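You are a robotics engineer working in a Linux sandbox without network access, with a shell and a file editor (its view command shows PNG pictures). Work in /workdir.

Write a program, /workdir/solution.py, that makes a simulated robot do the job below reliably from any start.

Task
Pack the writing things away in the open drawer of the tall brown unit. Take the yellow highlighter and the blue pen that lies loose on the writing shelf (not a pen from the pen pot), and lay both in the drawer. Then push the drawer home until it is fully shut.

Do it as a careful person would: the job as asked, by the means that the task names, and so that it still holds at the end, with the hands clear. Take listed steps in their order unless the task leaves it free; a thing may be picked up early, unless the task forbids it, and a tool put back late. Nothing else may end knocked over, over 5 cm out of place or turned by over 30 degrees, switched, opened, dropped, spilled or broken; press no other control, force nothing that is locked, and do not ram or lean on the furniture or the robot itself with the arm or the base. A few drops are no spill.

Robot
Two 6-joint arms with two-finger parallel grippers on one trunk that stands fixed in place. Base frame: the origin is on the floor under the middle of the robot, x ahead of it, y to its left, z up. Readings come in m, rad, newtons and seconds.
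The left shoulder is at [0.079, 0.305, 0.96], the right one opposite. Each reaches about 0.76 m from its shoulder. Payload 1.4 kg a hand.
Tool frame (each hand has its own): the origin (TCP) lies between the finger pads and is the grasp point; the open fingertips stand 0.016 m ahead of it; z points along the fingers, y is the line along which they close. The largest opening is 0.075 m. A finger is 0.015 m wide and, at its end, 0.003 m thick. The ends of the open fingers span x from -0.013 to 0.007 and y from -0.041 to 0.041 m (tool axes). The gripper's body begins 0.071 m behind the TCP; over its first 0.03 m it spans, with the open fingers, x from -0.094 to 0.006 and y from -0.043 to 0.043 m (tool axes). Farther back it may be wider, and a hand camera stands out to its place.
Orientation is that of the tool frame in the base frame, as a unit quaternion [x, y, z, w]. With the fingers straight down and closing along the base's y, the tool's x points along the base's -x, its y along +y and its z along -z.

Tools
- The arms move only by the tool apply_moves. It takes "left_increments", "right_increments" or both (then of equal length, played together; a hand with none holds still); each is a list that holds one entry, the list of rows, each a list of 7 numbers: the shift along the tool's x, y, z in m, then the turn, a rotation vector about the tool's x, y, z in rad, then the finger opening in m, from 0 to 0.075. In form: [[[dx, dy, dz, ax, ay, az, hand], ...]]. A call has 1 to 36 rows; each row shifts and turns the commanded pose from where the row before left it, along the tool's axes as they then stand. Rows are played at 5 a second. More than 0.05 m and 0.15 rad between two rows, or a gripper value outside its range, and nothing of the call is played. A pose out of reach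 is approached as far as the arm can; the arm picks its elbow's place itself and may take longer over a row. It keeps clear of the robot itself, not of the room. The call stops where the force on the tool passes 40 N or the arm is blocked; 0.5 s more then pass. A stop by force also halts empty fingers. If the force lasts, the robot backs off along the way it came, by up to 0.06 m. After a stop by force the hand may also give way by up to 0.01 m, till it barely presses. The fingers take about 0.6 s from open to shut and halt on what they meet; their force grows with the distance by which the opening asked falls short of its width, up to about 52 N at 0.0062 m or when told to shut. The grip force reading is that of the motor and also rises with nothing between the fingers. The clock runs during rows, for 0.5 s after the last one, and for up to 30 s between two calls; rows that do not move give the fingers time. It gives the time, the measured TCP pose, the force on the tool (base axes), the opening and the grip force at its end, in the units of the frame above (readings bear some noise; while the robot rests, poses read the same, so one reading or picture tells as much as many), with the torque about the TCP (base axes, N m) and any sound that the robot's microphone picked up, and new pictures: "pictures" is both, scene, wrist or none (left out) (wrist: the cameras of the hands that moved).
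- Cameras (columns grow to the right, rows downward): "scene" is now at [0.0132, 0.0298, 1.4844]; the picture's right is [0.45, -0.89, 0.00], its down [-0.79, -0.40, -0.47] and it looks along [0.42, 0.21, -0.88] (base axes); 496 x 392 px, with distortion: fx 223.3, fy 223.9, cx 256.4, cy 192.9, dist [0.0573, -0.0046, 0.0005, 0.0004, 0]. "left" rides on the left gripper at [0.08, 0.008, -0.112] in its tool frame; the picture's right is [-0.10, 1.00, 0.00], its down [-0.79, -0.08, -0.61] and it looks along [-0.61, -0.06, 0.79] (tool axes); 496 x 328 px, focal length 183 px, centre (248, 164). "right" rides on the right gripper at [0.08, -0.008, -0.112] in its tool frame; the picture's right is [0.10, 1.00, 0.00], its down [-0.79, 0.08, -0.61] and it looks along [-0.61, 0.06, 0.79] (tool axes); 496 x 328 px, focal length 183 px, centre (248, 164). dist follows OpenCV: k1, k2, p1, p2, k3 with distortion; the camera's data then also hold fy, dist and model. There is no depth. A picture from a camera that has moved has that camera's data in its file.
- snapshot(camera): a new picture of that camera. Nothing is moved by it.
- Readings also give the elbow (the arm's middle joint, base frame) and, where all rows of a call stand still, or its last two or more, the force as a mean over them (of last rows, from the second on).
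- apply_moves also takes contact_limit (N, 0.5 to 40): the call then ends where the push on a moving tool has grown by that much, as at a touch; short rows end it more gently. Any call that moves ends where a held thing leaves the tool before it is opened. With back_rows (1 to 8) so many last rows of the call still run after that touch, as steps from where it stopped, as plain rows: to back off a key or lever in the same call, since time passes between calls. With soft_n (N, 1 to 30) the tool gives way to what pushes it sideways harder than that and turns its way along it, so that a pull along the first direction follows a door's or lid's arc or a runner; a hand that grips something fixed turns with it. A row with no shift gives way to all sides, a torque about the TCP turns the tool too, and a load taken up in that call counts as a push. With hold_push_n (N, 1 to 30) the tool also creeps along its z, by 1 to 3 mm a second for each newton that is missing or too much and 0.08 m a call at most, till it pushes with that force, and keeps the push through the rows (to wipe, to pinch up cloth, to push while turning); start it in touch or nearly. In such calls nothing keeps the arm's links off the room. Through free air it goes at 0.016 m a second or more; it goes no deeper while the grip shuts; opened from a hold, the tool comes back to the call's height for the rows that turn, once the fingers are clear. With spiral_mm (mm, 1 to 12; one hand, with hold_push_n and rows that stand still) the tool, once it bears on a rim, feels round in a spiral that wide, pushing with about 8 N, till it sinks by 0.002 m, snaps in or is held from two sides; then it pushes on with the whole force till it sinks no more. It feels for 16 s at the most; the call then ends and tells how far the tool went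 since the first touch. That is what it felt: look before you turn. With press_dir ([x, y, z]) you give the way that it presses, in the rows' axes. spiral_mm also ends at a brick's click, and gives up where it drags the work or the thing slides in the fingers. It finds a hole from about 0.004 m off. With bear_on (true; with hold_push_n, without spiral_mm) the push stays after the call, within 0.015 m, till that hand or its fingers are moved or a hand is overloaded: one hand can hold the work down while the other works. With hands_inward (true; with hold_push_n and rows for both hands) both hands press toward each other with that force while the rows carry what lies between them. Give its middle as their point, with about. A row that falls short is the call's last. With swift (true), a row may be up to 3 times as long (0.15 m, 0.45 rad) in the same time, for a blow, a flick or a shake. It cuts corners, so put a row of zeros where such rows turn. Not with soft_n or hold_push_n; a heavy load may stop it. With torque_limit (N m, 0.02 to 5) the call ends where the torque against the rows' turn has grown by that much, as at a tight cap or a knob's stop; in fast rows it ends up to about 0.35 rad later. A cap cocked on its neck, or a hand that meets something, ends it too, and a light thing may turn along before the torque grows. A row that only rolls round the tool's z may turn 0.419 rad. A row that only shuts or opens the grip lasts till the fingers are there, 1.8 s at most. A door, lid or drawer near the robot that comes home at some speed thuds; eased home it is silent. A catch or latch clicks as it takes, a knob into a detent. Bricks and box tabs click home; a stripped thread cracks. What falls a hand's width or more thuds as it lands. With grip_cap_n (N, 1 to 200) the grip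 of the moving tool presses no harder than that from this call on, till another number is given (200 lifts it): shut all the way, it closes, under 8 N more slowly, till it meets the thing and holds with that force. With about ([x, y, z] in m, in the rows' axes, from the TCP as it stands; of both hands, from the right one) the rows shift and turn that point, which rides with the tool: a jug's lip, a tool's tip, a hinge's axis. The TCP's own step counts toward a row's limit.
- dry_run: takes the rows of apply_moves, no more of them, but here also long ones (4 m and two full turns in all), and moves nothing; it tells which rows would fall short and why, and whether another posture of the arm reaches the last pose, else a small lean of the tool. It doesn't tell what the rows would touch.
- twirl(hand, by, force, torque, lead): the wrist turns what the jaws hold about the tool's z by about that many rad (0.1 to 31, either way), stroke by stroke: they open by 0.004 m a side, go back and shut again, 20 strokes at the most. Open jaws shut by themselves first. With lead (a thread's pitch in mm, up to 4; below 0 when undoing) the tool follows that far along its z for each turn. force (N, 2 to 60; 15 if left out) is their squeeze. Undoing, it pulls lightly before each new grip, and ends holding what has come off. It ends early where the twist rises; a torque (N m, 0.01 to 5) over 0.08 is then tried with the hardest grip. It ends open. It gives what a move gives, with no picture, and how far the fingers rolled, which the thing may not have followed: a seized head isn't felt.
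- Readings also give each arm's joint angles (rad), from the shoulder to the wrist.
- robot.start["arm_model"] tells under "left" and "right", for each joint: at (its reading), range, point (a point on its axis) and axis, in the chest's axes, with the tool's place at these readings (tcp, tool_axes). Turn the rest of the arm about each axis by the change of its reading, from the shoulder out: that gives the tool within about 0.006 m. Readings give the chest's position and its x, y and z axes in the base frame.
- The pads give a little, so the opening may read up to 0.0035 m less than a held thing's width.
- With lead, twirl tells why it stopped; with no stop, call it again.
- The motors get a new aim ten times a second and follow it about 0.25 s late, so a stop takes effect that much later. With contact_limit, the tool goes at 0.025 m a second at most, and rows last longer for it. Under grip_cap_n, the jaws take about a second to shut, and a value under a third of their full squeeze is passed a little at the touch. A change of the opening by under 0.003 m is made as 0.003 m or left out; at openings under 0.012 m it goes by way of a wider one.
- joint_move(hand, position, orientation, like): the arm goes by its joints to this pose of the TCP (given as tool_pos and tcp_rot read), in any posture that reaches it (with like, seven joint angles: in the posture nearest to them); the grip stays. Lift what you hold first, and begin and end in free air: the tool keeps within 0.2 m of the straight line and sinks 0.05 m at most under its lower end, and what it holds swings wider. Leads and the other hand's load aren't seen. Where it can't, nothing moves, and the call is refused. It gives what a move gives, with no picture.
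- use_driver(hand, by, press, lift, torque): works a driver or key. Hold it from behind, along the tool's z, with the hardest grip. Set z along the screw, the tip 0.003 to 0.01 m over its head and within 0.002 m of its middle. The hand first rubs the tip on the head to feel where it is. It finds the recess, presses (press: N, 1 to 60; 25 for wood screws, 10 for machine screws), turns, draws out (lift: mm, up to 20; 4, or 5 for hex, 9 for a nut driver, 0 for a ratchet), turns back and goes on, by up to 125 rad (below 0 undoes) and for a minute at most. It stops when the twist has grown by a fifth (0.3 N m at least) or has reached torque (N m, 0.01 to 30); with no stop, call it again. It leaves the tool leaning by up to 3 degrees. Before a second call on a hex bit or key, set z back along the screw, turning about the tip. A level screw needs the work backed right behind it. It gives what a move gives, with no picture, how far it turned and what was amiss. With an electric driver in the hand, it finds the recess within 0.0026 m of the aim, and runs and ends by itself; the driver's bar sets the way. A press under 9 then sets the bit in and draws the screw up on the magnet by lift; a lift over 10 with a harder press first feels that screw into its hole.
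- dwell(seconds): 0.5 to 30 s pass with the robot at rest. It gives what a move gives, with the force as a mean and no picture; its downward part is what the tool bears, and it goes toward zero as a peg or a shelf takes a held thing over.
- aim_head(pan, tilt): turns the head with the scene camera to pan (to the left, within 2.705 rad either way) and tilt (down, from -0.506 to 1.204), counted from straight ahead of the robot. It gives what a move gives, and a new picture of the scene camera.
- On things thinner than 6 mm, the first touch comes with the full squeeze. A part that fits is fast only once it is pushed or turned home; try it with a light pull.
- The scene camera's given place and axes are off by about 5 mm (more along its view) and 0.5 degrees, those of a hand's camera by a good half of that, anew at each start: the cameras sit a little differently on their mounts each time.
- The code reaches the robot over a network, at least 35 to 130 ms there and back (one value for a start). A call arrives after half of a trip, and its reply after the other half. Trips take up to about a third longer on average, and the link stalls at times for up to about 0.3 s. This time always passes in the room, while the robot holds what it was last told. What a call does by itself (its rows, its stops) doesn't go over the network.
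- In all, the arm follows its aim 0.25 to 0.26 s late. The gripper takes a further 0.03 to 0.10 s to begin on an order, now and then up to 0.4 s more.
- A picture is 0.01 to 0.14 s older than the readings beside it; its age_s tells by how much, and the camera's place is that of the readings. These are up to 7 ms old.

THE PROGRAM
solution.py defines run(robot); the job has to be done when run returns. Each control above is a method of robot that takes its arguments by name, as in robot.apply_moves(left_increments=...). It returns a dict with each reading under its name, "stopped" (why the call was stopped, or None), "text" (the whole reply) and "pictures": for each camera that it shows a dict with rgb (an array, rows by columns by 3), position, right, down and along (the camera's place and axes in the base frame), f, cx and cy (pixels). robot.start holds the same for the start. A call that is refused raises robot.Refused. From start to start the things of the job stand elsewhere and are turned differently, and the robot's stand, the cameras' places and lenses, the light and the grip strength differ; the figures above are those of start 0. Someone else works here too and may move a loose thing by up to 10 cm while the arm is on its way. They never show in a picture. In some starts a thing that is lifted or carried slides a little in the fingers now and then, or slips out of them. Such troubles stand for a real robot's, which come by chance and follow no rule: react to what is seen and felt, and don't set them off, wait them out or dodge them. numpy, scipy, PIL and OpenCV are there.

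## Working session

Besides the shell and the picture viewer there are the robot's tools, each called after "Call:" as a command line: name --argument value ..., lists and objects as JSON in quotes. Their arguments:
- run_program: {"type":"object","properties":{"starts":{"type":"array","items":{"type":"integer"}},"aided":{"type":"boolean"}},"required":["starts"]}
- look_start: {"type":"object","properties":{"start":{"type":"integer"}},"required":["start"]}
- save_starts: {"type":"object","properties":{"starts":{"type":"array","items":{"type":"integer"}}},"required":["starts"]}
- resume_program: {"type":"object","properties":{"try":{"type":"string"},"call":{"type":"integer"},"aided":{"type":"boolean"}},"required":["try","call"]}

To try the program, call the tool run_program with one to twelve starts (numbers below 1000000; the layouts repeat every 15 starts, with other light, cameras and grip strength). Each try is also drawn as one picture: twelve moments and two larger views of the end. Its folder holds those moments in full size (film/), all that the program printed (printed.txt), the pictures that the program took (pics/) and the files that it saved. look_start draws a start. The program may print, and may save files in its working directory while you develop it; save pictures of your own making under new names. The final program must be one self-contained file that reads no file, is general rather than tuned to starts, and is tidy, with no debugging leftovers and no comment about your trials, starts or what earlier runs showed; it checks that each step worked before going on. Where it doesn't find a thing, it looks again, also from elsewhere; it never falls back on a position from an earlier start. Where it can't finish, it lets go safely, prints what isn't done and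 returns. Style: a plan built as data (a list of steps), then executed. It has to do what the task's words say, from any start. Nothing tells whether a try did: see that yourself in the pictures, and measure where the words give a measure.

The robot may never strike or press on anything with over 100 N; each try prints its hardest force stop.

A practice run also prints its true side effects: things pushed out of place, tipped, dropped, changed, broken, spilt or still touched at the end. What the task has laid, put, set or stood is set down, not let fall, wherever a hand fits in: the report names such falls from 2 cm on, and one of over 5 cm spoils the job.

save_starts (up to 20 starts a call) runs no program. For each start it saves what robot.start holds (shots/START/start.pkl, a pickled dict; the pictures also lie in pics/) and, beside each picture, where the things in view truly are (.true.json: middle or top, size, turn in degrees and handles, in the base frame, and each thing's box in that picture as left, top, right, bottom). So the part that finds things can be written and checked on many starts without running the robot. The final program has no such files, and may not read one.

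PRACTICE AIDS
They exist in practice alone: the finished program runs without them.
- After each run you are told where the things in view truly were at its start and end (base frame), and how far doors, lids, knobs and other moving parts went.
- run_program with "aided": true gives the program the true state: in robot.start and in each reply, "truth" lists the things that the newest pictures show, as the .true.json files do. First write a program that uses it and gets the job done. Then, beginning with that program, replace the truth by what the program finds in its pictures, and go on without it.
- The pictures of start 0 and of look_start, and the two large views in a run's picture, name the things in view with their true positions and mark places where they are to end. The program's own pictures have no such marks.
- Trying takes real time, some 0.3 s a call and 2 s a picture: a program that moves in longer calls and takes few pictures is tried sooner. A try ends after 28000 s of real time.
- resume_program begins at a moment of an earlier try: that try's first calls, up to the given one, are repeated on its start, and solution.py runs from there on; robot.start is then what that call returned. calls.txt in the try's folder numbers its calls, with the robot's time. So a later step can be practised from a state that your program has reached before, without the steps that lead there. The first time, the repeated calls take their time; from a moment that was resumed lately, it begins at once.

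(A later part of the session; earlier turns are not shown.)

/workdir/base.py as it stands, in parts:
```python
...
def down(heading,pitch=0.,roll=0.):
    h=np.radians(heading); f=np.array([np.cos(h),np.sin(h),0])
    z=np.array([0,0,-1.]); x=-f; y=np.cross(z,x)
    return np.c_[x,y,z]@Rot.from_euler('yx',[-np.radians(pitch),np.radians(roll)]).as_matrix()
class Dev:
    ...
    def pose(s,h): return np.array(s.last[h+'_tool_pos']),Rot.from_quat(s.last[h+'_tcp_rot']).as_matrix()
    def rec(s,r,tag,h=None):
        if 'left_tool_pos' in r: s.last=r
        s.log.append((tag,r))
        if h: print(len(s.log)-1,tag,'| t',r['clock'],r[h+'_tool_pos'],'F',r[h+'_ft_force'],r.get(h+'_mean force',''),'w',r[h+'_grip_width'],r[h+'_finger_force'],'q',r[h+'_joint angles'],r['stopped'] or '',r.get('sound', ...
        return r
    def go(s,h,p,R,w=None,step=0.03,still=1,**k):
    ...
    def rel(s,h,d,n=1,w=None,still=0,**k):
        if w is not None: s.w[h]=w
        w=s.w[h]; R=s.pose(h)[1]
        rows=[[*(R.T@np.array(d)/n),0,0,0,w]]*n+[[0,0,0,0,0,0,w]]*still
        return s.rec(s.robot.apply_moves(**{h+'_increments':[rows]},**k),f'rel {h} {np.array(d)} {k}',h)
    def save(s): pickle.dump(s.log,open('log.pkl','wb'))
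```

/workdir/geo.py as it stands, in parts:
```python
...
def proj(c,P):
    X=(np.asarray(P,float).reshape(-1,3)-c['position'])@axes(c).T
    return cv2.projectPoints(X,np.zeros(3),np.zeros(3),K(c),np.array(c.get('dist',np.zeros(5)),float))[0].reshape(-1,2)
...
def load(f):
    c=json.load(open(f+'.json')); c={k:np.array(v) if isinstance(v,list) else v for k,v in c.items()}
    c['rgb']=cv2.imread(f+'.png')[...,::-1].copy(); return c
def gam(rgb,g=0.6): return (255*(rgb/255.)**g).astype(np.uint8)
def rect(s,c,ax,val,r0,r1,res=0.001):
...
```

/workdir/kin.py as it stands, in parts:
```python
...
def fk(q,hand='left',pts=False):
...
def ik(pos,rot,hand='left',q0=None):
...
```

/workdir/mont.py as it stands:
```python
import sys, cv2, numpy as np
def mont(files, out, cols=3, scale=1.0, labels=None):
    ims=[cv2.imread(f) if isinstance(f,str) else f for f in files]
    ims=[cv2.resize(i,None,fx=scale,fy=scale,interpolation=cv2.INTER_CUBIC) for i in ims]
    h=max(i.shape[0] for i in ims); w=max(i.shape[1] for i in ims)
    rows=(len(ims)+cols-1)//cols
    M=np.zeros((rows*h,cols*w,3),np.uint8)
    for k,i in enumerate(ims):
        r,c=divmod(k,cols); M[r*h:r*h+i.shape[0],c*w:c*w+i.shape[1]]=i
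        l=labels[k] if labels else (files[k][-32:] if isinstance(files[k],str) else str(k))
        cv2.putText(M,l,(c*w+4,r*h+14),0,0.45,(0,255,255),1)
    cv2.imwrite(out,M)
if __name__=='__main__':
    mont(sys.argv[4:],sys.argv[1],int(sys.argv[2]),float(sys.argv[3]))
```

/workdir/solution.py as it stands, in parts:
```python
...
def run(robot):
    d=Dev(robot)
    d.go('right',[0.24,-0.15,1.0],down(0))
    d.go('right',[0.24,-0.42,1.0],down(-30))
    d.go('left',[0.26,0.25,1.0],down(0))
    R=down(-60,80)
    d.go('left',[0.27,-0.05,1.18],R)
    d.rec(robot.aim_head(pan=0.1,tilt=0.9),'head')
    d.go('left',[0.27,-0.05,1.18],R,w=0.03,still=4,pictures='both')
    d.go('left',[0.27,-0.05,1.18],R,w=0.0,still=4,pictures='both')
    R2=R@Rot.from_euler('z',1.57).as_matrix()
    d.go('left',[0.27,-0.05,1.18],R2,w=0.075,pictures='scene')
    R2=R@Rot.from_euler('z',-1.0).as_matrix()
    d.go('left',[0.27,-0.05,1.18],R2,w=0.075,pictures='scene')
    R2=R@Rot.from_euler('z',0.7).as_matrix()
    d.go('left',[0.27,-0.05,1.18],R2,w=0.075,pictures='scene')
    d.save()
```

View /workdir/view/a.png

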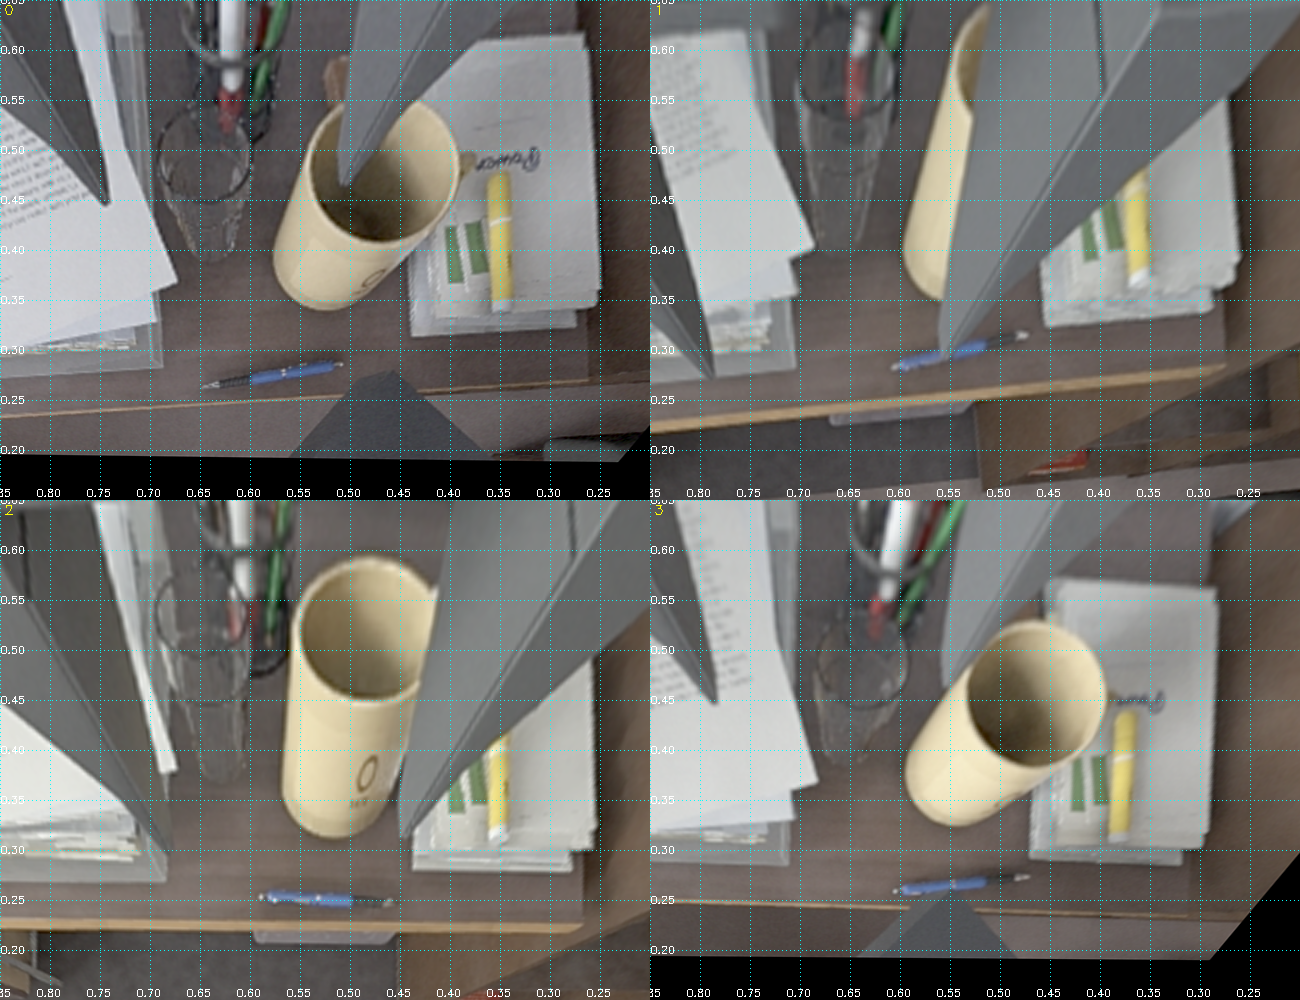

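Call:
run_program --starts '[13]' --aided true

```text
start 13: the program ran to its end; ended at 28 s after 10 calls; force stops 0; side effects: none; picture: runs/005_start13/film.png
truly, at the start (base frame, m): pen middle [0.238, 0.584, 0.725], turned -48.0 degrees; desk unit drawer1 top [0.602, 0.209, 0.733], turned -45.0 degrees; highlighter middle [0.424, 0.551, 0.751], turned 45.0 degrees; desk unit bottom drawer middle [0.563, 0.169, 0.756], slid to 0.2 (shut 0.0, open 0.3); envelope middle [0.439, 0.186, 0.735], turned -47.0 degrees; stoneware mug middle [0.34, 0.656, 0.787], turned -30.0 degrees; envelope middle [0.573, 0.05, 0.734], turned -44.0 degrees; envelope middle [0.575, 0.053, 0.733], turned -47.0 degrees; envelope middle [0.483, 0.582, 0.741], turned 136.0 degrees; envelope middle [0.484, 0.584, 0.742], turned 142.0 degrees; booklet middle [0.481, 0.585, 0.737], turned 136.0 degrees; booklet middle [0.474, 0.586, 0.729], turned 132.0 degrees; envelope middle [0.48, 0.575, 0.725], turned 139.0 degrees; envelope middle [0.538, 0.283, 0.733], turned -44.0 degrees; envelope middle [0.483, 0.584, 0.732], turned 142.0 degrees; booklet middle [0.477, 0.59, 0.722], turned 135.0 degrees
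truly, at the end (base frame, m): desk unit bottom drawer middle [0.563, 0.169, 0.756], slid to 0.2 (shut 0.0, open 0.3); crumpled wrapper middle [0.607, 0.229, 1.151], turned -45.0 degrees; grey coat middle [0.474, -0.5, 0.631], its own corners [[0.393, -1.114, 0.46], [1.039, -0.445, 0.538], [0.56, 0.054, 0.495], [-0.119, -0.595, 0.421]], 72% lying open
truly, parts that move: desk unit bottom drawer slides from 0 (shut) to 300 (open) mm: 200 at the start, 200 to 200 on the way, 200 at the end; desk unit top drawer slides from 0 (shut) to 300 (open) mm: 0 at the start, 0 to 0 on the way, 0 at the end
1 go right [ 0.24 -0.15  1.  ] | t 2.4 [0.2431, -0.1472, 0.9993] F [1.6, 1.4, 2.3]  w 0.0749 0.1 q [0.593, 0.005, 0.0, 1.744, 1.391, 1.573, 0.595]  
2 go right [ 0.24 -0.42  1.  ] | t 5.2 [0.2371, -0.4222, 1.0001] F [1.5, -0.3, 1.0]  w 0.0749 0.1 q [-0.586, -0.042, 0.0, 1.789, 1.401, 1.576, -0.063]  
3 go left [0.26 0.25 1.  ] | t 7.1 [0.259, 0.2501, 0.9964] F [-2.2, 2.7, -2.7]  w 0.0749 0.1 q [0.199, -0.091, 0.0, 1.847, 1.386, 1.567, 0.197]  
4 go left [ 0.27 -0.05  1.18] | t 10.9 [0.2736, -0.0475, 1.185] F [0.8, 0.6, 0.4]  w 0.0749 0.0 q [1.011, -0.332, 0.0, 1.901, 0.176, 1.546, 0.0]  
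6 go left [ 0.27 -0.05  1.18] | t 13.9 [0.2695, -0.0509, 1.1797] F [0.3, 0.2, 1.6] [0.99, 0.29, 1.91] w 0.0302 0.1 q [1.023, -0.332, 0.0, 1.92, 0.161, 1.545, -0.01]  
7 go left [ 0.27 -0.05  1.18] | t 15.6 [0.2695, -0.0513, 1.1792] F [0.6, -0.9, 2.2] [0.76, -0.76, 1.83] w 0.0 45.3 q [1.025, -0.332, 0.0, 1.922, 0.157, 1.546, -0.01]  
8 go left [ 0.27 -0.05  1.18] | t 19.2 [0.2714, -0.0507, 1.177] F [1.6, -1.8, 2.3]  w 0.0749 0.0 q [1.192, -0.374, 0.0, 2.124, 0.003, 1.71, -1.538]  
9 go left [ 0.27 -0.05  1.18] | t 24.4 [0.2684, -0.0499, 1.1799] F [-0.7, -0.5, -0.1]  w 0.0749 0.1 q [0.876, -0.354, 0.0, 2.019, 0.075, 1.401, 0.967]  
10 go left [ 0.27 -0.05  1.18] | t 28.3 [0.2711, -0.0492, 1.1828] F [2.0, -3.4, 3.8]  w 0.0749 0.1 q [1.124, -0.347, 0.0, 1.963, 0.126, 1.644, -0.679]
```

```bash
cd /workdir; python3 - <<'EOF'
from geo import *
from mont import mont
from scipy.spatial.transform import Rotation as Rot
L=pickle.load(open('runs/005_start13/log.pkl','rb'))
ims=[]
for i,ax,val in [(5,0,-0.03),(6,0,-0.03),(8,1,0.0),(9,1,0.0)]:
    r=L[i][1]; c=r['pictures']['scene']; p=np.array(r['left_tool_pos']); R=Rot.from_quat(r['left_tcp_rot']).as_matrix()
    print((c['position']-p)@R)
    res=0.0005
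    A,B=np.meshgrid(np.arange(-0.3,0.05,res),np.arange(-0.14,0.14,res))
    P=np.stack([0*A+val,B,A],-1) if ax==0 else np.stack([B,0*A+val,A],-1)
    px=proj(c,P.reshape(-1,3)@R.T+p).reshape(*A.shape,2).astype(np.float32)
    im=cv2.remap(gam(c['rgb'],0.5)[...,::-1].copy(),px[...,0],px[...,1],cv2.INTER_CUBIC)
    for v in np.arange(-0.3,0.15,0.02):
        x=int(round((v+0.3)/res)); y=int(round((v+0.14)/res))
        if 0<=x<im.shape[1]: im[::6,x]=(255,255,0); cv2.putText(im,'%d'%round(v*1000),(x-14,im.shape[0]-4),0,0.35,(255,255,255),1)
        if 0<=y<im.shape[0]: im[y,::6]=(255,255,0); cv2.putText(im,'%d'%round(v*1000),(0,y+3),0,0.35,(255,255,255),1)
    ims.append(im)
ims+=[gam(L[6][1]['pictures']['left']['rgb'])[...,::-1].copy(),gam(L[7][1]['pictures']['left']['rgb'])[...,::-1].copy()]
mont(ims,'view/a.png',2)
EOF
```

```text
[-0.27741547 -0.18056418 -0.22219434]
[-0.28351949 -0.17531206 -0.22330696]
[-0.18146754  0.28231612 -0.22573906]
[-0.00623711 -0.33538799 -0.21841593]
```

View /workdir/view/a.png

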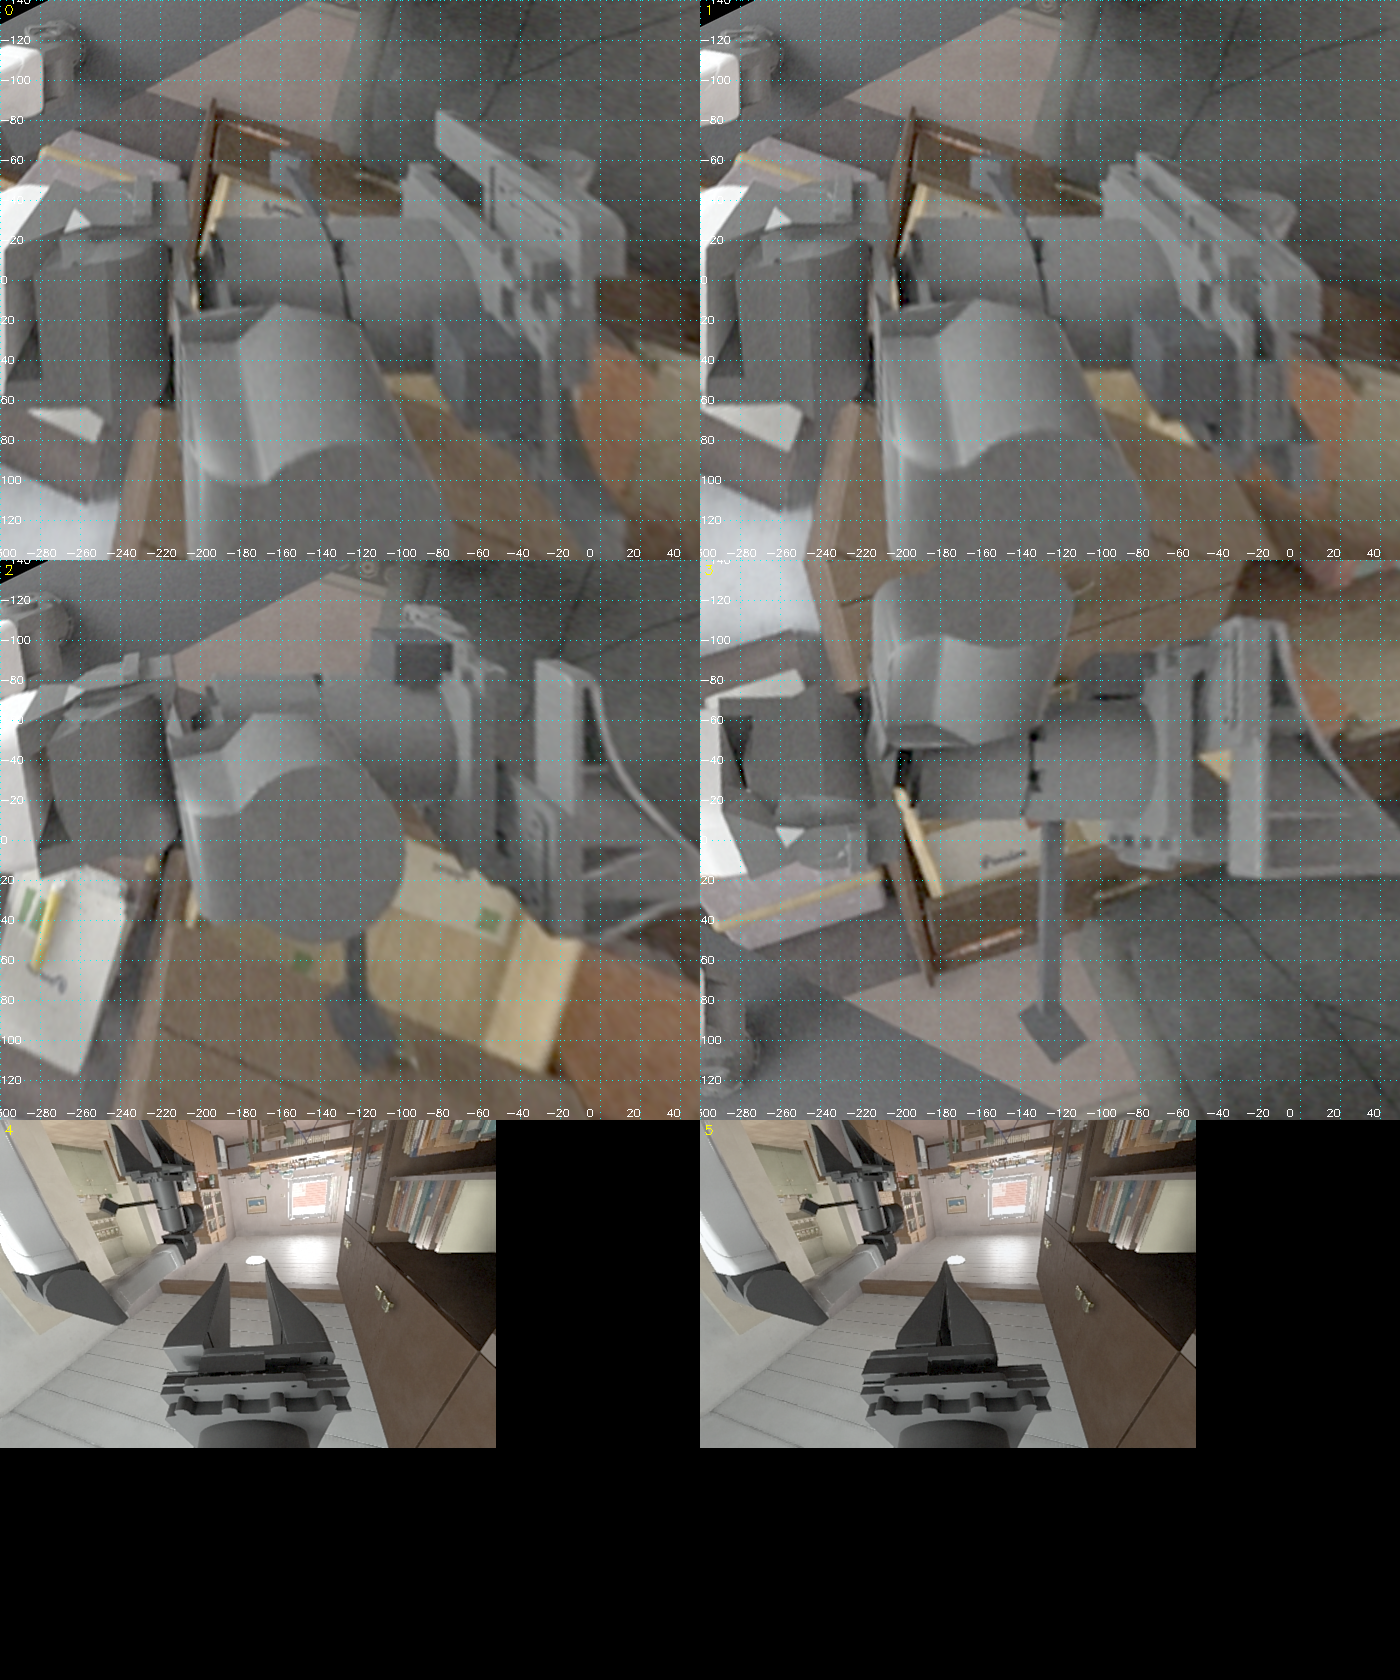

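```bash
cd /workdir; cat base.py > solution.py; cat >> solution.py <<'EOF'
RM=np.array([[1,-1,0],[1,1,0],[0,0,2**.5]])/2**.5
def run(robot):
    d=Dev(robot)
    T=robot.start['truth']
    H=np.array([t for t in T if t['name']=='desk unit bottom drawer'][0]['handles'][0][:2]+[0])
    B=lambda *p: RM@np.array(p)+H
    hl=[t for t in T if t['name']=='highlighter'][0]; pen=[t for t in T if t['name']=='pen' and t['centre'][2]<0.75][0]
    d.go('right',[0.24,-0.15,1.0],down(0))
    for i in range(6): d.rel('right',[0.001,0,0])
    d.go('right',[0.24,-0.42,1.0],down(-30))
    L='left'
    for k,(t,head,w,a) in enumerate([(hl,45,0.04,0.155),(pen,(pen['yaw']+135)%180-135,0.034,0.125)]):
        c=np.array(t['centre']); R=down(head,10)
        d.go(L,[c[0],c[1],0.9],R,w=w,pictures='both')
        d.go(L,c+[0,0,0.07],R,pictures='wrist')
        d.go(L,c+[0,0,0.035],R,pictures='wrist')
        d.rel(L,[0,0,-0.04],n=12,contact_limit=6,pictures='wrist')
        d.rel(L,[0,0,0],n=2)
        for i in range(3 if k==0 else 1): d.rel(L,[0,0,0.002],still=2)
        d.rel(L,[0,0,0],n=4,w=0,pictures='wrist')
        d.rel(L,[0,0,0.03],n=3,pictures='wrist')
        d.go(L,[c[0],c[1],0.88],R,pictures='wrist')
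        d.go(L,B(0.14,0.36,0.89),down(-20,10))
        R=down(-45,10,-10 if k==0 else 0)
        print(R[:,2]@RM)
        d.go(L,B(a,0.09,0.88),R,pictures='both')
        d.go(L,B(a,0.09,0.775),R,pictures='both')
        d.rel(L,[0,0,-0.045],n=14,contact_limit=6,pictures='wrist')
        d.rel(L,[0,0,0],n=4,w=0.028,pictures='wrist')
        d.go(L,B(a,0.09,0.89),R,pictures='both')
        d.go(L,B(0.14,0.36,0.91),down(-20,10),pictures='both')
        print([(t['name'],t.get('centre'),t.get('yaw')) for t in d.last['truth'] if t['name'] in('pen','highlighter')])
    d.save()
EOF
```

```text
(no output)
```

Call:
run_program --starts '[0]' --aided true

```text
start 0: the program ran to its end; ended at 75 s after 42 calls; force stops 0; side effects: none; picture: runs/006_start0/film.png
truly, at the start (base frame, m): pen middle [0.243, 0.523, 0.725], turned -34.0 degrees; desk unit drawer1 top [0.602, 0.138, 0.733], turned -45.0 degrees; highlighter middle [0.424, 0.481, 0.751], turned 45.0 degrees; desk unit bottom drawer middle [0.563, 0.099, 0.756], slid to 0.2 (shut 0.0, open 0.3); envelope middle [0.439, 0.116, 0.735], turned -47.0 degrees; stoneware mug middle [0.34, 0.586, 0.787], turned -30.0 degrees; envelope middle [0.483, 0.511, 0.741], turned 136.0 degrees; envelope middle [0.483, 0.513, 0.742], turned 142.0 degrees; booklet middle [0.481, 0.514, 0.737], turned 136.0 degrees; booklet middle [0.474, 0.515, 0.729], turned 132.0 degrees; envelope middle [0.48, 0.504, 0.725], turned 139.0 degrees; envelope middle [0.483, 0.513, 0.732], turned 142.0 degrees; booklet middle [0.477, 0.52, 0.722], turned 135.0 degrees; faceted glass middle [0.262, 0.693, 0.782], turned 45.0 degrees; envelope middle [0.573, -0.021, 0.734], turned -44.0 degrees; envelope middle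 [0.575, -0.018, 0.733], turned -47.0 degrees
truly, at the end (base frame, m): pen middle [0.453, 0.116, 0.741], turned -42.0 degrees; desk unit drawer1 top [0.602, 0.138, 0.733], turned -45.0 degrees; highlighter middle [0.474, 0.137, 0.744], turned -43.0 degrees; desk unit bottom drawer middle [0.563, 0.099, 0.756], slid to 0.2 (shut 0.0, open 0.3); stoneware mug middle [0.34, 0.586, 0.787], turned -30.0 degrees; envelope middle [0.439, 0.116, 0.735], turned -47.0 degrees; envelope middle [0.483, 0.511, 0.741], turned 136.0 degrees; envelope middle [0.483, 0.513, 0.742], turned 142.0 degrees; envelope middle [0.538, 0.213, 0.733], turned -44.0 degrees; booklet middle [0.481, 0.514, 0.737], turned 136.0 degrees; envelope middle [0.48, 0.504, 0.725], turned 139.0 degrees; booklet middle [0.474, 0.515, 0.729], turned 132.0 degrees; envelope middle [0.483, 0.513, 0.732], turned 142.0 degrees; booklet middle [0.477, 0.52, 0.722], turned 135.0 degrees; faceted glass middle [0.262, 0.693, 0.782], turned 45.0 degrees; crumpled wrapper middle [0.607, 0.158, 1.151], turned -45.0 degrees
truly, parts that move: desk unit bottom drawer slides from 0 (shut) to 300 (open) mm: 200 at the start, 200 to 200 on the way, 200 at the end; desk unit second drawer slides from 0 (shut) to 300 (open) mm: 0 at the start, 0 to 0 on the way, 0 at the end; desk unit top drawer slides from 0 (shut) to 300 (open) mm: 0 at the start, 0 to 0 on the way, 0 at the end
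 0.0335 0.0 q [-0.833, 0.501, 0.0, 2.285, 0.335, 1.398, -1.419] stopped in row 10 (left hand): the force on the tool changed by as much as was asked; the commanded pose now lies on the row's line, as far along as the tool got 
31 rel left [0 0 0] {} | t 52.8 [0.2423, 0.5215, 0.7373] F [0.2, 0.4, 0.5] [-0.11, 0.14, 0.81] w 0.0335 0.0 q [-0.833, 0.501, 0.0, 2.285, 0.335, 1.398, -1.419]  
32 rel left [0.    0.    0.002] {} | t 54.0 [0.2425, 0.5213, 0.7374] F [0.6, -0.5, -1.0] [-0.51, 0.06, -0.38] w 0.0335 0.0 q [-0.833, 0.501, 0.0, 2.285, 0.335, 1.398, -1.419]  
33 rel left [0 0 0] {'pictures': 'wrist'} | t 55.7 [0.2421, 0.5217, 0.7374] F [0.8, -0.1, 0.0] [0.63, 0.58, -0.04] w 0.0086 52.1 q [-0.834, 0.501, 0.0, 2.285, 0.335, 1.398, -1.421]  
34 rel left [0.   0.   0.03] {'pictures': 'wrist'} | t 57.0 [0.2403, 0.5194, 0.7647] F [-1.2, 0.3, -3.0]  w 0.0086 52.4 q [-0.833, 0.405, 0.0, 2.274, 0.449, 1.398, -1.419]  
35 go left [0.243 0.523 0.88 ] | t 58.7 [0.2439, 0.5232, 0.8787] F [0.1, -1.2, -3.0]  w 0.0086 51.9 q [-0.831, 0.143, 0.0, 2.063, 0.915, 1.398, -1.421]  
36 go left [0.2724 0.3186 0.89  ] | t 60.9 [0.273, 0.3214, 0.8927] F [2.7, 0.7, 1.4]  w 0.0086 52.1 q [-0.065, -0.169, 0.0, 2.316, 0.829, 1.51, -0.415]  
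[ 0.     -0.1736 -0.9848]
37 go left [0.4527 0.117  0.88  ] | t 63.8 [0.4524, 0.1197, 0.8816] F [-4.8, 3.3, -0.8]  w 0.0086 51.8 q [0.445, 0.665, 0.0, 1.312, 0.991, 1.524, -0.321]  
38 go left [0.4527 0.117  0.775 ] | t 65.4 [0.4565, 0.1147, 0.7796] F [-0.3, 0.4, 1.3]  w 0.0086 52.3 q [0.449, 0.82, 0.0, 1.47, 0.677, 1.515, -0.333]  
39 rel left [ 0.     0.    -0.045] {'contact_limit': 6, 'pictures': 'wrist'} | t 68.4 [0.4581, 0.1143, 0.7537] F [0.0, 0.5, 0.0]  w 0.0086 52.2 q [0.449, 0.873, 0.0, 1.487, 0.604, 1.517, -0.335] stopped in row 12 (left hand): the force on the tool changed by as much as was asked; the commanded pose now lies on the row's line, as far along as the tool got 
40 rel left [0 0 0] {'pictures': 'wrist'} | t 70.0 [0.4582, 0.1141, 0.7537] F [1.3, 0.3, 1.2] [0.66, -0.33, 0.12] w 0.0277 0.1 q [0.449, 0.873, 0.0, 1.487, 0.604, 1.517, -0.335]  
41 go left [0.4527 0.117  0.89  ] | t 71.9 [0.4516, 0.118, 0.8821] F [-1.2, 0.5, -1.6]  w 0.0277 0.1 q [0.447, 0.684, 0.0, 1.279, 1.026, 1.515, -0.337]  
42 go left [0.2724 0.3186 0.91  ] | t 74.7 [0.2762, 0.3167, 0.9128] F [1.5, 0.3, 0.3]  w 0.0277 0.0 q [-0.054, -0.188, 0.0, 2.248, 0.908, 1.497, -0.394]  
[('pen', [0.453, 0.116, 0.741], -42.0), ('highlighter', [0.474, 0.137, 0.744], -43.0)]
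```

```bash
cd /workdir; head -31 runs/006_start0/printed.txt | sed 's/ q \[[^]]*\]//; s/the force on the tool changed.*/TOUCH/' | cut -c1-200; ls runs/006_start0/pics/*.png | wc -l; python3 mont.py view/a.png 4 1 $(ls runs/006_start0/pics/*_left.png | tail -n +2 | head -20)
```

```text
1 go right [ 0.24 -0.15  1.  ] | t 2.2 [0.2423, -0.1484, 0.9994] F [4.7, 3.0, 2.4]  w 0.0749 0.1  
2 rel right [0.001 0.    0.   ] {} | t 3.1 [0.242, -0.1486, 0.9997] F [1.5, 1.1, 0.5]  w 0.0749 0.1  
3 rel right [0.001 0.    0.   ] {} | t 3.9 [0.2427, -0.1492, 0.9997] F [-0.8, 1.2, -1.4]  w 0.0749 0.1  
4 rel right [0.001 0.    0.   ] {} | t 4.8 [0.2429, -0.1493, 0.9997] F [-5.5, -1.4, -3.1]  w 0.0749 0.0  
5 rel right [0.001 0.    0.   ] {} | t 5.7 [0.2438, -0.1503, 0.9997] F [-2.4, -1.4, -1.8]  w 0.0749 0.0  
6 rel right [0.001 0.    0.   ] {} | t 6.5 [0.2443, -0.1501, 1.0001] F [-3.5, -0.5, -2.4]  w 0.0749 0.1  
7 rel right [0.001 0.    0.   ] {} | t 7.4 [0.2444, -0.1501, 1.0001] F [-3.0, -0.5, -1.9]  w 0.0749 0.0  
8 go right [ 0.24 -0.42  1.  ] | t 10.0 [0.2385, -0.42, 1.0007] F [-2.5, 2.6, -1.2]  w 0.0749 0.0  
9 go left [0.424 0.481 0.9  ] | t 12.3 [0.4211, 0.4777, 0.9019] F [-3.7, -3.0, -0.9]  w 0.0402 0.1  
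10 go left [0.424 0.481 0.821] | t 13.7 [0.4296, 0.4842, 0.8231] F [1.3, 0.1, 1.7]  w 0.0402 0.0  
11 go left [0.424 0.481 0.786] | t 15.0 [0.4223, 0.4821, 0.7872] F [1.2, -0.2, 2.2]  w 0.0402 0.0  
12 rel left [ 0.    0.   -0.04] {'contact_limit': 6, 'pictures': 'wrist'} | t 18.2 [0.4226, 0.4821, 0.7598] F [0.4, -0.7, 1.3]  w 0.0402 0.2 stopped in row 12 (left hand): TOUCH
13 rel left [0 0 0] {} | t 19.2 [0.4226, 0.4821, 0.7598] F [0.3, 0.4, 0.5] [0.27, -0.19, 0.74] w 0.0402 0.1  
14 rel left [0.    0.    0.002] {} | t 20.5 [0.4227, 0.4821, 0.7599] F [0.8, 1.0, -0.8] [-0.05, 0.12, -0.78] w 0.0402 0.0  
15 rel left [0.    0.    0.002] {} | t 21.7 [0.4227, 0.4821, 0.76] F [-0.2, -0.4, -0.5] [0.11, -0.19, -0.71] w 0.0402 0.0  
16 rel left [0.    0.    0.002] {} | t 22.9 [0.4222, 0.4817, 0.7602] F [1.4, 0.9, -2.2] [1.61, 0.46, -1.84] w 0.0402 0.0  
17 rel left [0 0 0] {'pictures': 'wrist'} | t 24.7 [0.4225, 0.4814, 0.7604] F [0.6, 0.2, 0.7] [0.86, 0.45, -0.28] w 0.0148 52.0  
18 rel left [0.   0.   0.03] {'pictures': 'wrist'} | t 25.9 [0.4179, 0.4793, 0.7864] F [1.7, 1.4, -2.3]  w 0.0148 52.0  
19 go left [0.424 0.481 0.88 ] | t 27.6 [0.4255, 0.4822, 0.8816] F [2.1, 0.7, -2.7]  w 0.0148 52.2  
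20 go left [0.2724 0.3186 0.89  ] | t 30.4 [0.2761, 0.3222, 0.8933] F [3.3, 1.2, 0.2]  w 0.0148 52.2  
[ 0.171  -0.1736 -0.9698]
21 go left [0.474  0.1382 0.88  ] | t 33.2 [0.4676, 0.1363, 0.8817] F [-5.6, 3.4, -1.2]  w 0.0148 52.1  
22 go left [0.474  0.1382 0.775 ] | t 34.9 [0.4789, 0.1362, 0.7765] F [1.4, -1.8, 1.5]  w 0.0148 51.8  
23 rel left [ 0.     0.    -0.045] {'contact_limit': 6, 'pictures': 'wrist'} | t 37.2 [0.4779, 0.1357, 0.7582] F [-0.3, -0.4, -0.1]  w 0.0148 52.3 stopped in row 8 (left hand): TOUCH
24 rel left [0 0 0] {'pictures': 'wrist'} | t 38.8 [0.4779, 0.1357, 0.7582] F [1.0, -0.4, 0.5] [0.17, 0.01, -0.15] w 0.0277 0.0  
25 go left [0.474  0.1382 0.89  ] | t 40.7 [0.4732, 0.1392, 0.8811] F [-5.0, 1.7, -3.0]  w 0.0277 0.1  
26 go left [0.2724 0.3186 0.91  ] | t 43.7 [0.275, 0.3163, 0.9164] F [2.3, 0.2, 1.1]  w 0.0277 0.1  
[('pen', [0.243, 0.523, 0.725], -34.0), ('highlighter', [0.474, 0.137, 0.744], -43.0)]
27 go left [0.243 0.523 0.9  ] | t 45.9 [0.241, 0.5233, 0.8969] F [-2.9, -4.8, -2.1]  w 0.0335 0.0  
28 go left [0.243 0.523 0.795] | t 47.8 [0.2445, 0.5266, 0.7987] F [-0.7, 0.2, 1.3]  w 0.0335 0.0  
29 go left [0.243 0.523 0.76 ] | t 49.0 [0.2435, 0.5224, 0.7597] F [-1.4, 0.2, 2.2]  w 0.0335 0.0  
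39
```

View /workdir/view/a.png

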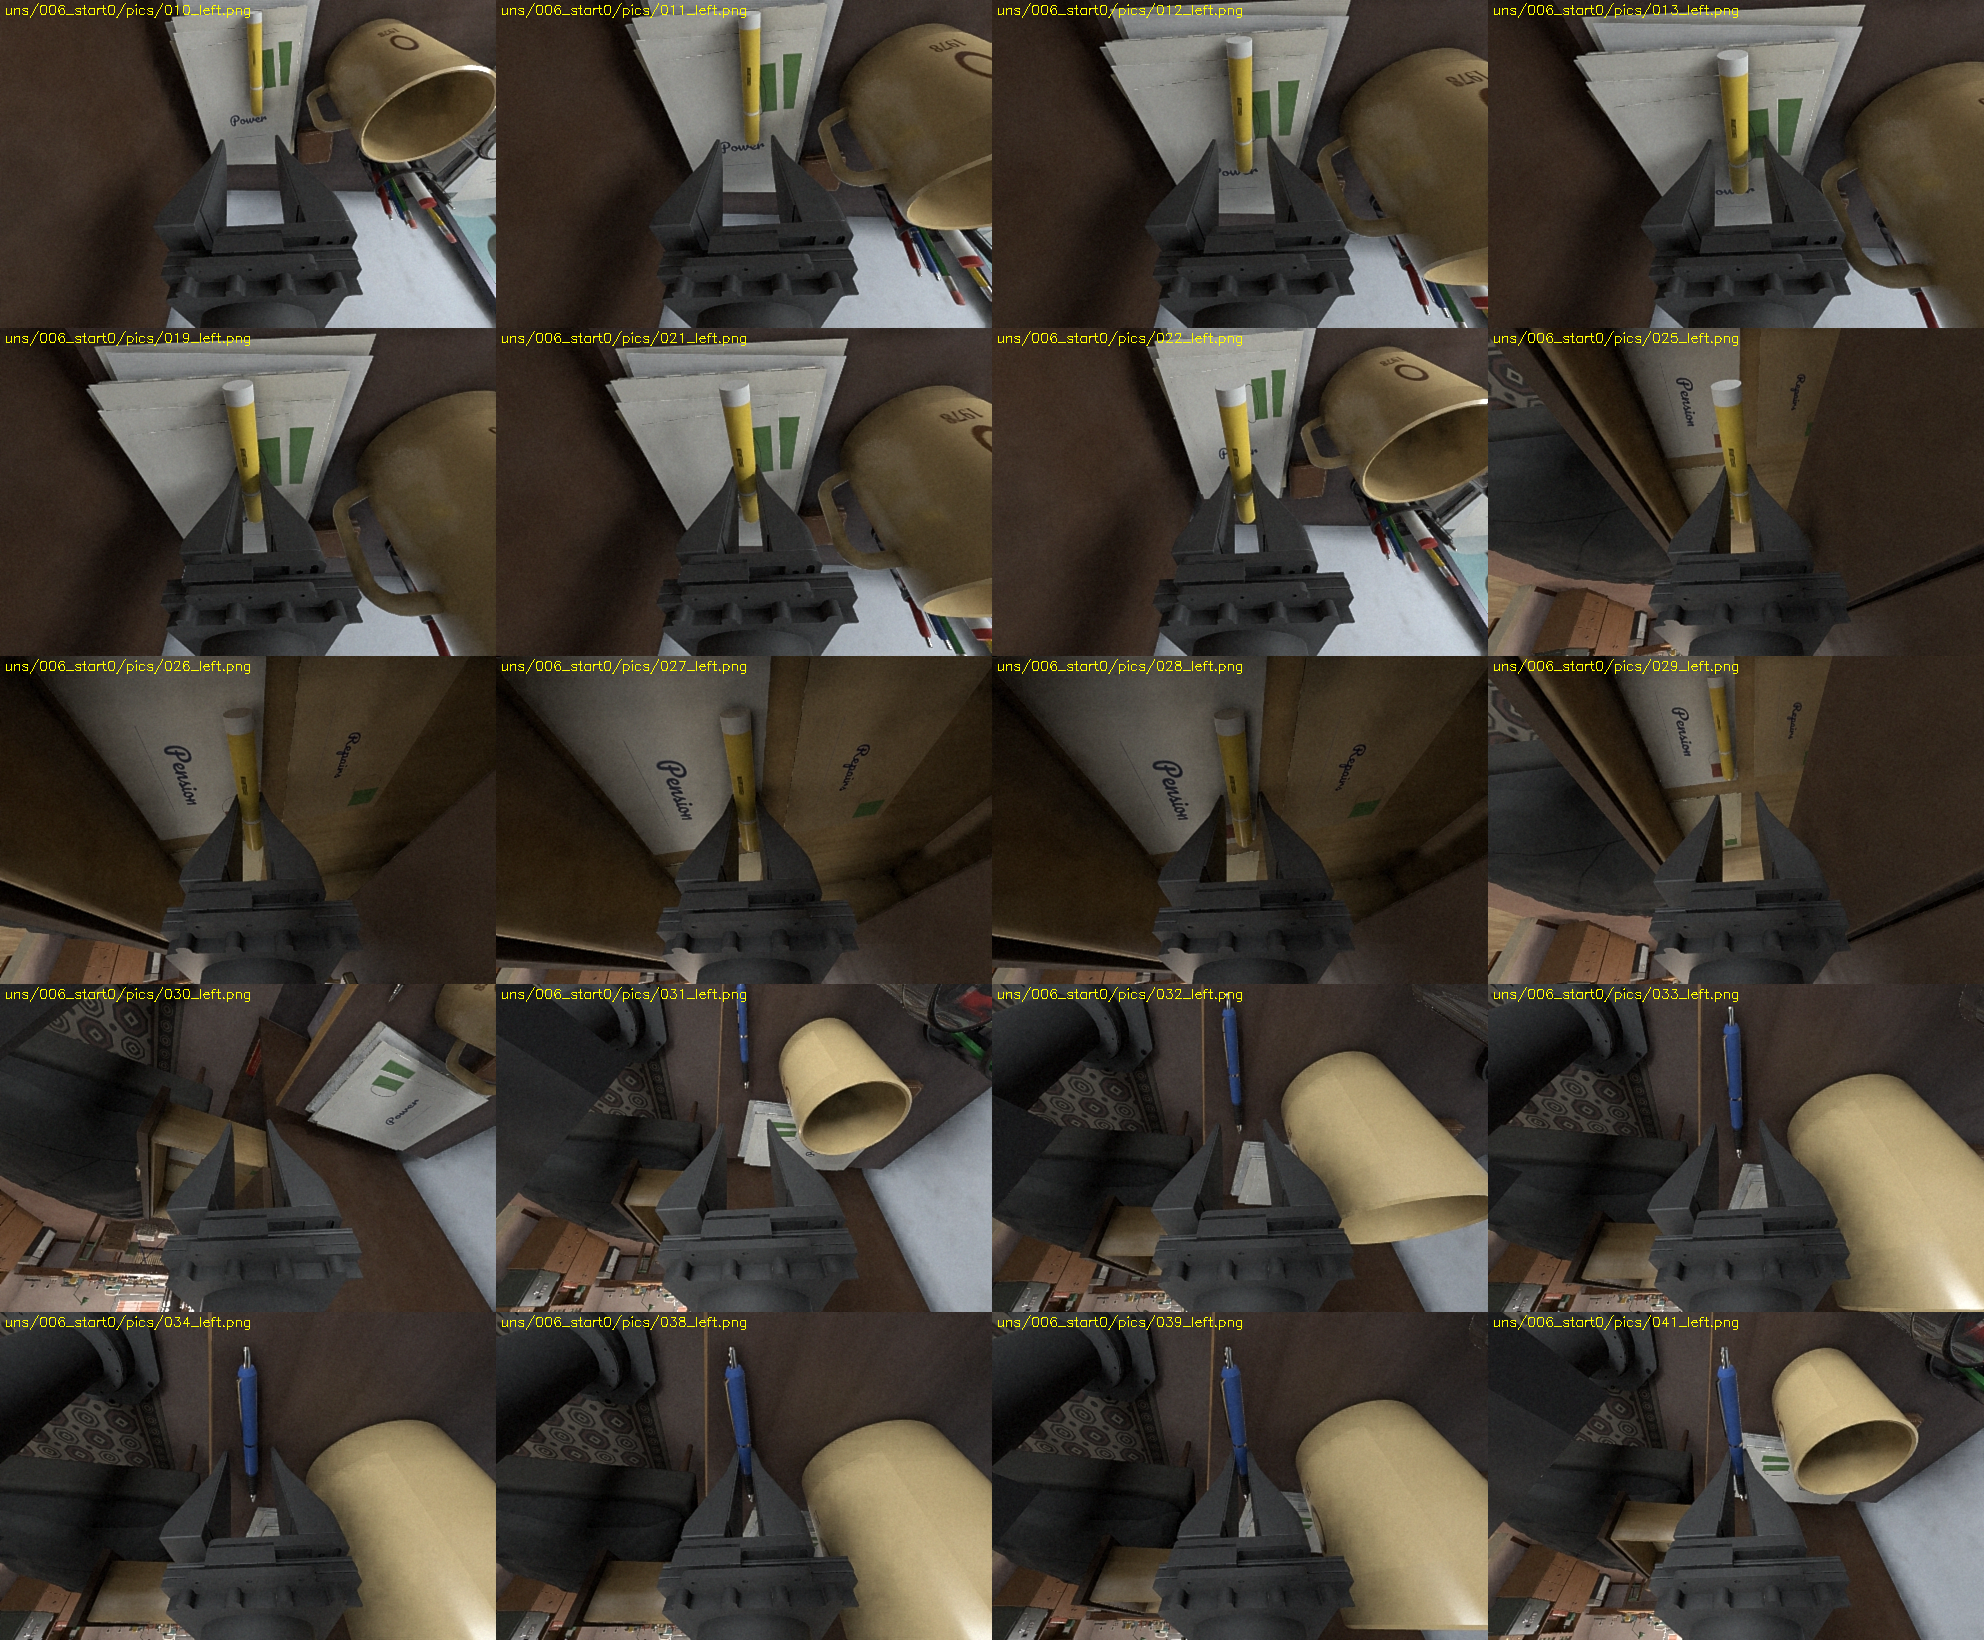

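```bash
cd /workdir; python3 - <<'EOF'
from kin import *
from geo import *
np.set_printoptions(precision=2,suppress=True,linewidth=200)
for u,v in [(0.128,-0.328),(0.178,-0.378),(0.228,-0.378),(0.328,-0.378),(0.328,-0.279),(0.378,-0.428)]:
    H=RM@np.array([u,v,0])
    for a in(-0.03,0.23):
        out=[]
        for th in (50,60,70,80,90):
            q,e=ik(RM@np.array([a,0.08,0.775])+H,down(45,th),'right'); P=fk(q,'right',True)[2]
            out.append('%d:%s w(%.2f %.2f) e%.2f'%(th,'ok' if e<1e-3 else 'NO',P[4][0],P[4][2],q[3]))
        print(u,v,a,' | '.join(out))
from scipy.spatial.transform import Rotation as Rot
for s in range(15):
    st=pickle.load(open(f'shots/{s}/start.pkl','rb')); c=st['pictures']['left']; R=Rot.from_quat(st['left_tcp_rot']).as_matrix()
    print(s,(c['position']-st['left_tool_pos'])@R*1000,c['along']@R,end=';')
print()
# plate corners, cupboard
c=load('runs/003_start0/pics/014_scene')
from mont import mont
mont([rect(0,load('runs/003_start0/pics/011_scene'),0,0.38,(0.95,0.1),(1.45,1.0),0.0015),rect(8,load('runs/004_start8/pics/007_scene'),0,0.38,(0.95,0.1),(1.45,1.0),0.0015),rect(12,load('runs/004_start12/pics/007_scene'),0,0.38,(0.95,0.1),(1.45,1.0),0.0015),
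rect(0,load('runs/003_start0/pics/010_scene'),0,0.22,(0.4,-0.3),(1.2,0.7),0.0015),rect(8,load('runs/004_start8/pics/007_scene'),0,0.22,(0.4,-0.3),(1.2,0.7),0.0015),rect(12,load('runs/004_start12/pics/007_scene'),0,0.22,(0.4,-0.3),(1.2,0.7),0.0015)],'view/a.png',3)
EOF
cat base.py > solution.py; cat >> solution.py <<'EOF'
RM=np.array([[1,-1,0],[1,1,0],[0,0,2**.5]])/2**.5
def run(robot):
    d=Dev(robot)
    H=np.array([0.428,-0.035,0])
    B=lambda *p: RM@np.array(p)+H
    L='right'
    d.go(L,[0.27,-0.2,0.98],down(15,20),w=0)
    d.go(L,B(-0.05,0.08,0.93),down(45,60))
    d.go(L,B(-0.04,0.08,0.775),down(45,65),pictures='both')
    U=RM[:,0]
    d.rel(L,U*0.08,n=16,contact_limit=6,pictures='both')
    for i in range(12):
        r=d.rel(L,U*0.03,n=5,contact_limit=25,pictures='wrist' if i%3==0 else 'none')
        print('   a=',(d.pose(L)[0]-H)@RM, d.pose(L)[1][:,2]@RM,[t['now'] for t in r['truth'] if 'bottom' in t['name']],[l for l in r['text'].split('\n') if 'sound' in l or 'hear' in l])
        if r['stopped']: break
    print(r['text'])
    r=d.rel(L,U*0.03,n=5,contact_limit=30,pictures='both')
    print('   a=',(d.pose(L)[0]-H)@RM, d.pose(L)[1][:,2]@RM)
    d.rel(L,-U*0.08,n=5,pictures='both')
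    print(robot.dry_run(right_increments=[[[0,0,-0.01,0,0,0,0.0]]])['text'])
    print(robot.dry_run(right_increments=[[[0,0,-0.3,0,0,0,0.0]]])['text'])
    d.save()
EOF
```

```text
0.128 -0.328 -0.03 50:ok w(0.14 0.96) e3.03 | 60:NO w(0.13 0.94) e3.05 | 70:NO w(0.13 0.94) e3.05 | 80:NO w(0.13 0.94) e3.05 | 90:NO w(0.12 0.95) e3.05
0.128 -0.328 0.23 50:ok w(0.32 0.96) e1.88 | 60:ok w(0.30 0.93) e2.03 | 70:ok w(0.28 0.90) e2.13 | 80:ok w(0.27 0.86) e2.16 | 90:NO w(0.27 0.84) e2.13
0.178 -0.378 -0.03 50:ok w(0.20 0.96) e2.81 | 60:ok w(0.18 0.93) e2.92 | 70:NO w(0.17 0.93) e2.93 | 80:NO w(0.18 0.93) e2.92 | 90:NO w(0.18 0.93) e2.92
0.178 -0.378 0.23 50:ok w(0.39 0.96) e1.58 | 60:ok w(0.36 0.93) e1.76 | 70:ok w(0.35 0.90) e1.87 | 80:ok w(0.33 0.86) e1.92 | 90:ok w(0.32 0.82) e1.90
0.228 -0.378 -0.03 50:ok w(0.23 0.96) e2.61 | 60:ok w(0.21 0.93) e2.72 | 70:NO w(0.20 0.91) e2.77 | 80:NO w(0.20 0.91) e2.75 | 90:NO w(0.21 0.91) e2.74
0.228 -0.378 0.23 50:ok w(0.42 0.96) e1.23 | 60:ok w(0.40 0.93) e1.45 | 70:ok w(0.38 0.90) e1.59 | 80:ok w(0.37 0.86) e1.65 | 90:ok w(0.36 0.82) e1.64
0.328 -0.378 -0.03 50:ok w(0.31 0.96) e2.17 | 60:ok w(0.28 0.93) e2.30 | 70:ok w(0.27 0.90) e2.38 | 80:NO w(0.26 0.87) e2.40 | 90:NO w(0.26 0.87) e2.36
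0.328 -0.378 0.23 50:NO w(0.46 0.95) e0.24 | 60:NO w(0.46 0.93) e0.24 | 70:ok w(0.45 0.90) e0.70 | 80:ok w(0.44 0.86) e0.87 | 90:ok w(0.43 0.82) e0.88
0.328 -0.279 -0.03 50:ok w(0.25 0.96) e2.16 | 60:ok w(0.23 0.93) e2.29 | 70:ok w(0.21 0.90) e2.37 | 80:NO w(0.20 0.87) e2.39 | 90:NO w(0.20 0.87) e2.36
0.328 -0.279 0.23 50:NO w(0.40 0.95) e0.24 | 60:NO w(0.40 0.93) e0.24 | 70:ok w(0.39 0.90) e0.69 | 80:ok w(0.38 0.86) e0.86 | 90:ok w(0.37 0.82) e0.87
0.378 -0.428 -0.03 50:ok w(0.37 0.96) e1.88 | 60:ok w(0.35 0.93) e2.03 | 70:ok w(0.33 0.90) e2.12 | 80:ok w(0.32 0.86) e2.15 | 90:NO w(0.32 0.84) e2.12
0.378 -0.428 0.23 50:NO w(0.49 0.93) e0.24 | 60:NO w(0.49 0.91) e0.24 | 70:NO w(0.49 0.89) e0.24 | 80:NO w(0.48 0.86) e0.24 | 90:NO w(0.48 0.83) e0.24
0 [  80.67    6.99 -111.1 ] [-0.61 -0.06  0.79];1 [  79.25    8.6  -110.89] [-0.61 -0.06  0.79];2 [  80.96    8.14 -110.99] [-0.61 -0.06  0.79];3 [  79.39    8.93 -111.19] [-0.61 -0.06  0.79];4 [  80.19    6.5  -110.79] [-0.61 -0.06  0.79];5 [  79.61    7.98 -111.17] [-0.61 -0.06  0.79];6 [  81.21    7.07 -110.82] [-0.61 -0.06  0.79];7 [  80.85    7.44 -111.09] [-0.61 -0.06  0.79];8 [  81.43    7.7  -110.84] [-0.61 -0.06  0.79];9 [  79.96    8.96 -111.23] [-0.61 -0.06  0.79];10 [  78.89    7.25 -111.02] [-0.61 -0.06  0.79];11 [  78.92    7.3  -111.13] [-0.61 -0.06  0.79];12 [  80.16    8.82 -110.56] [-0.61 -0.06  0.79];13 [  80.41    8.   -110.91] [-0.61 -0.06  0.79];14 [  79.96    9.18 -110.84] [-0.61 -0.06  0.79];
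```

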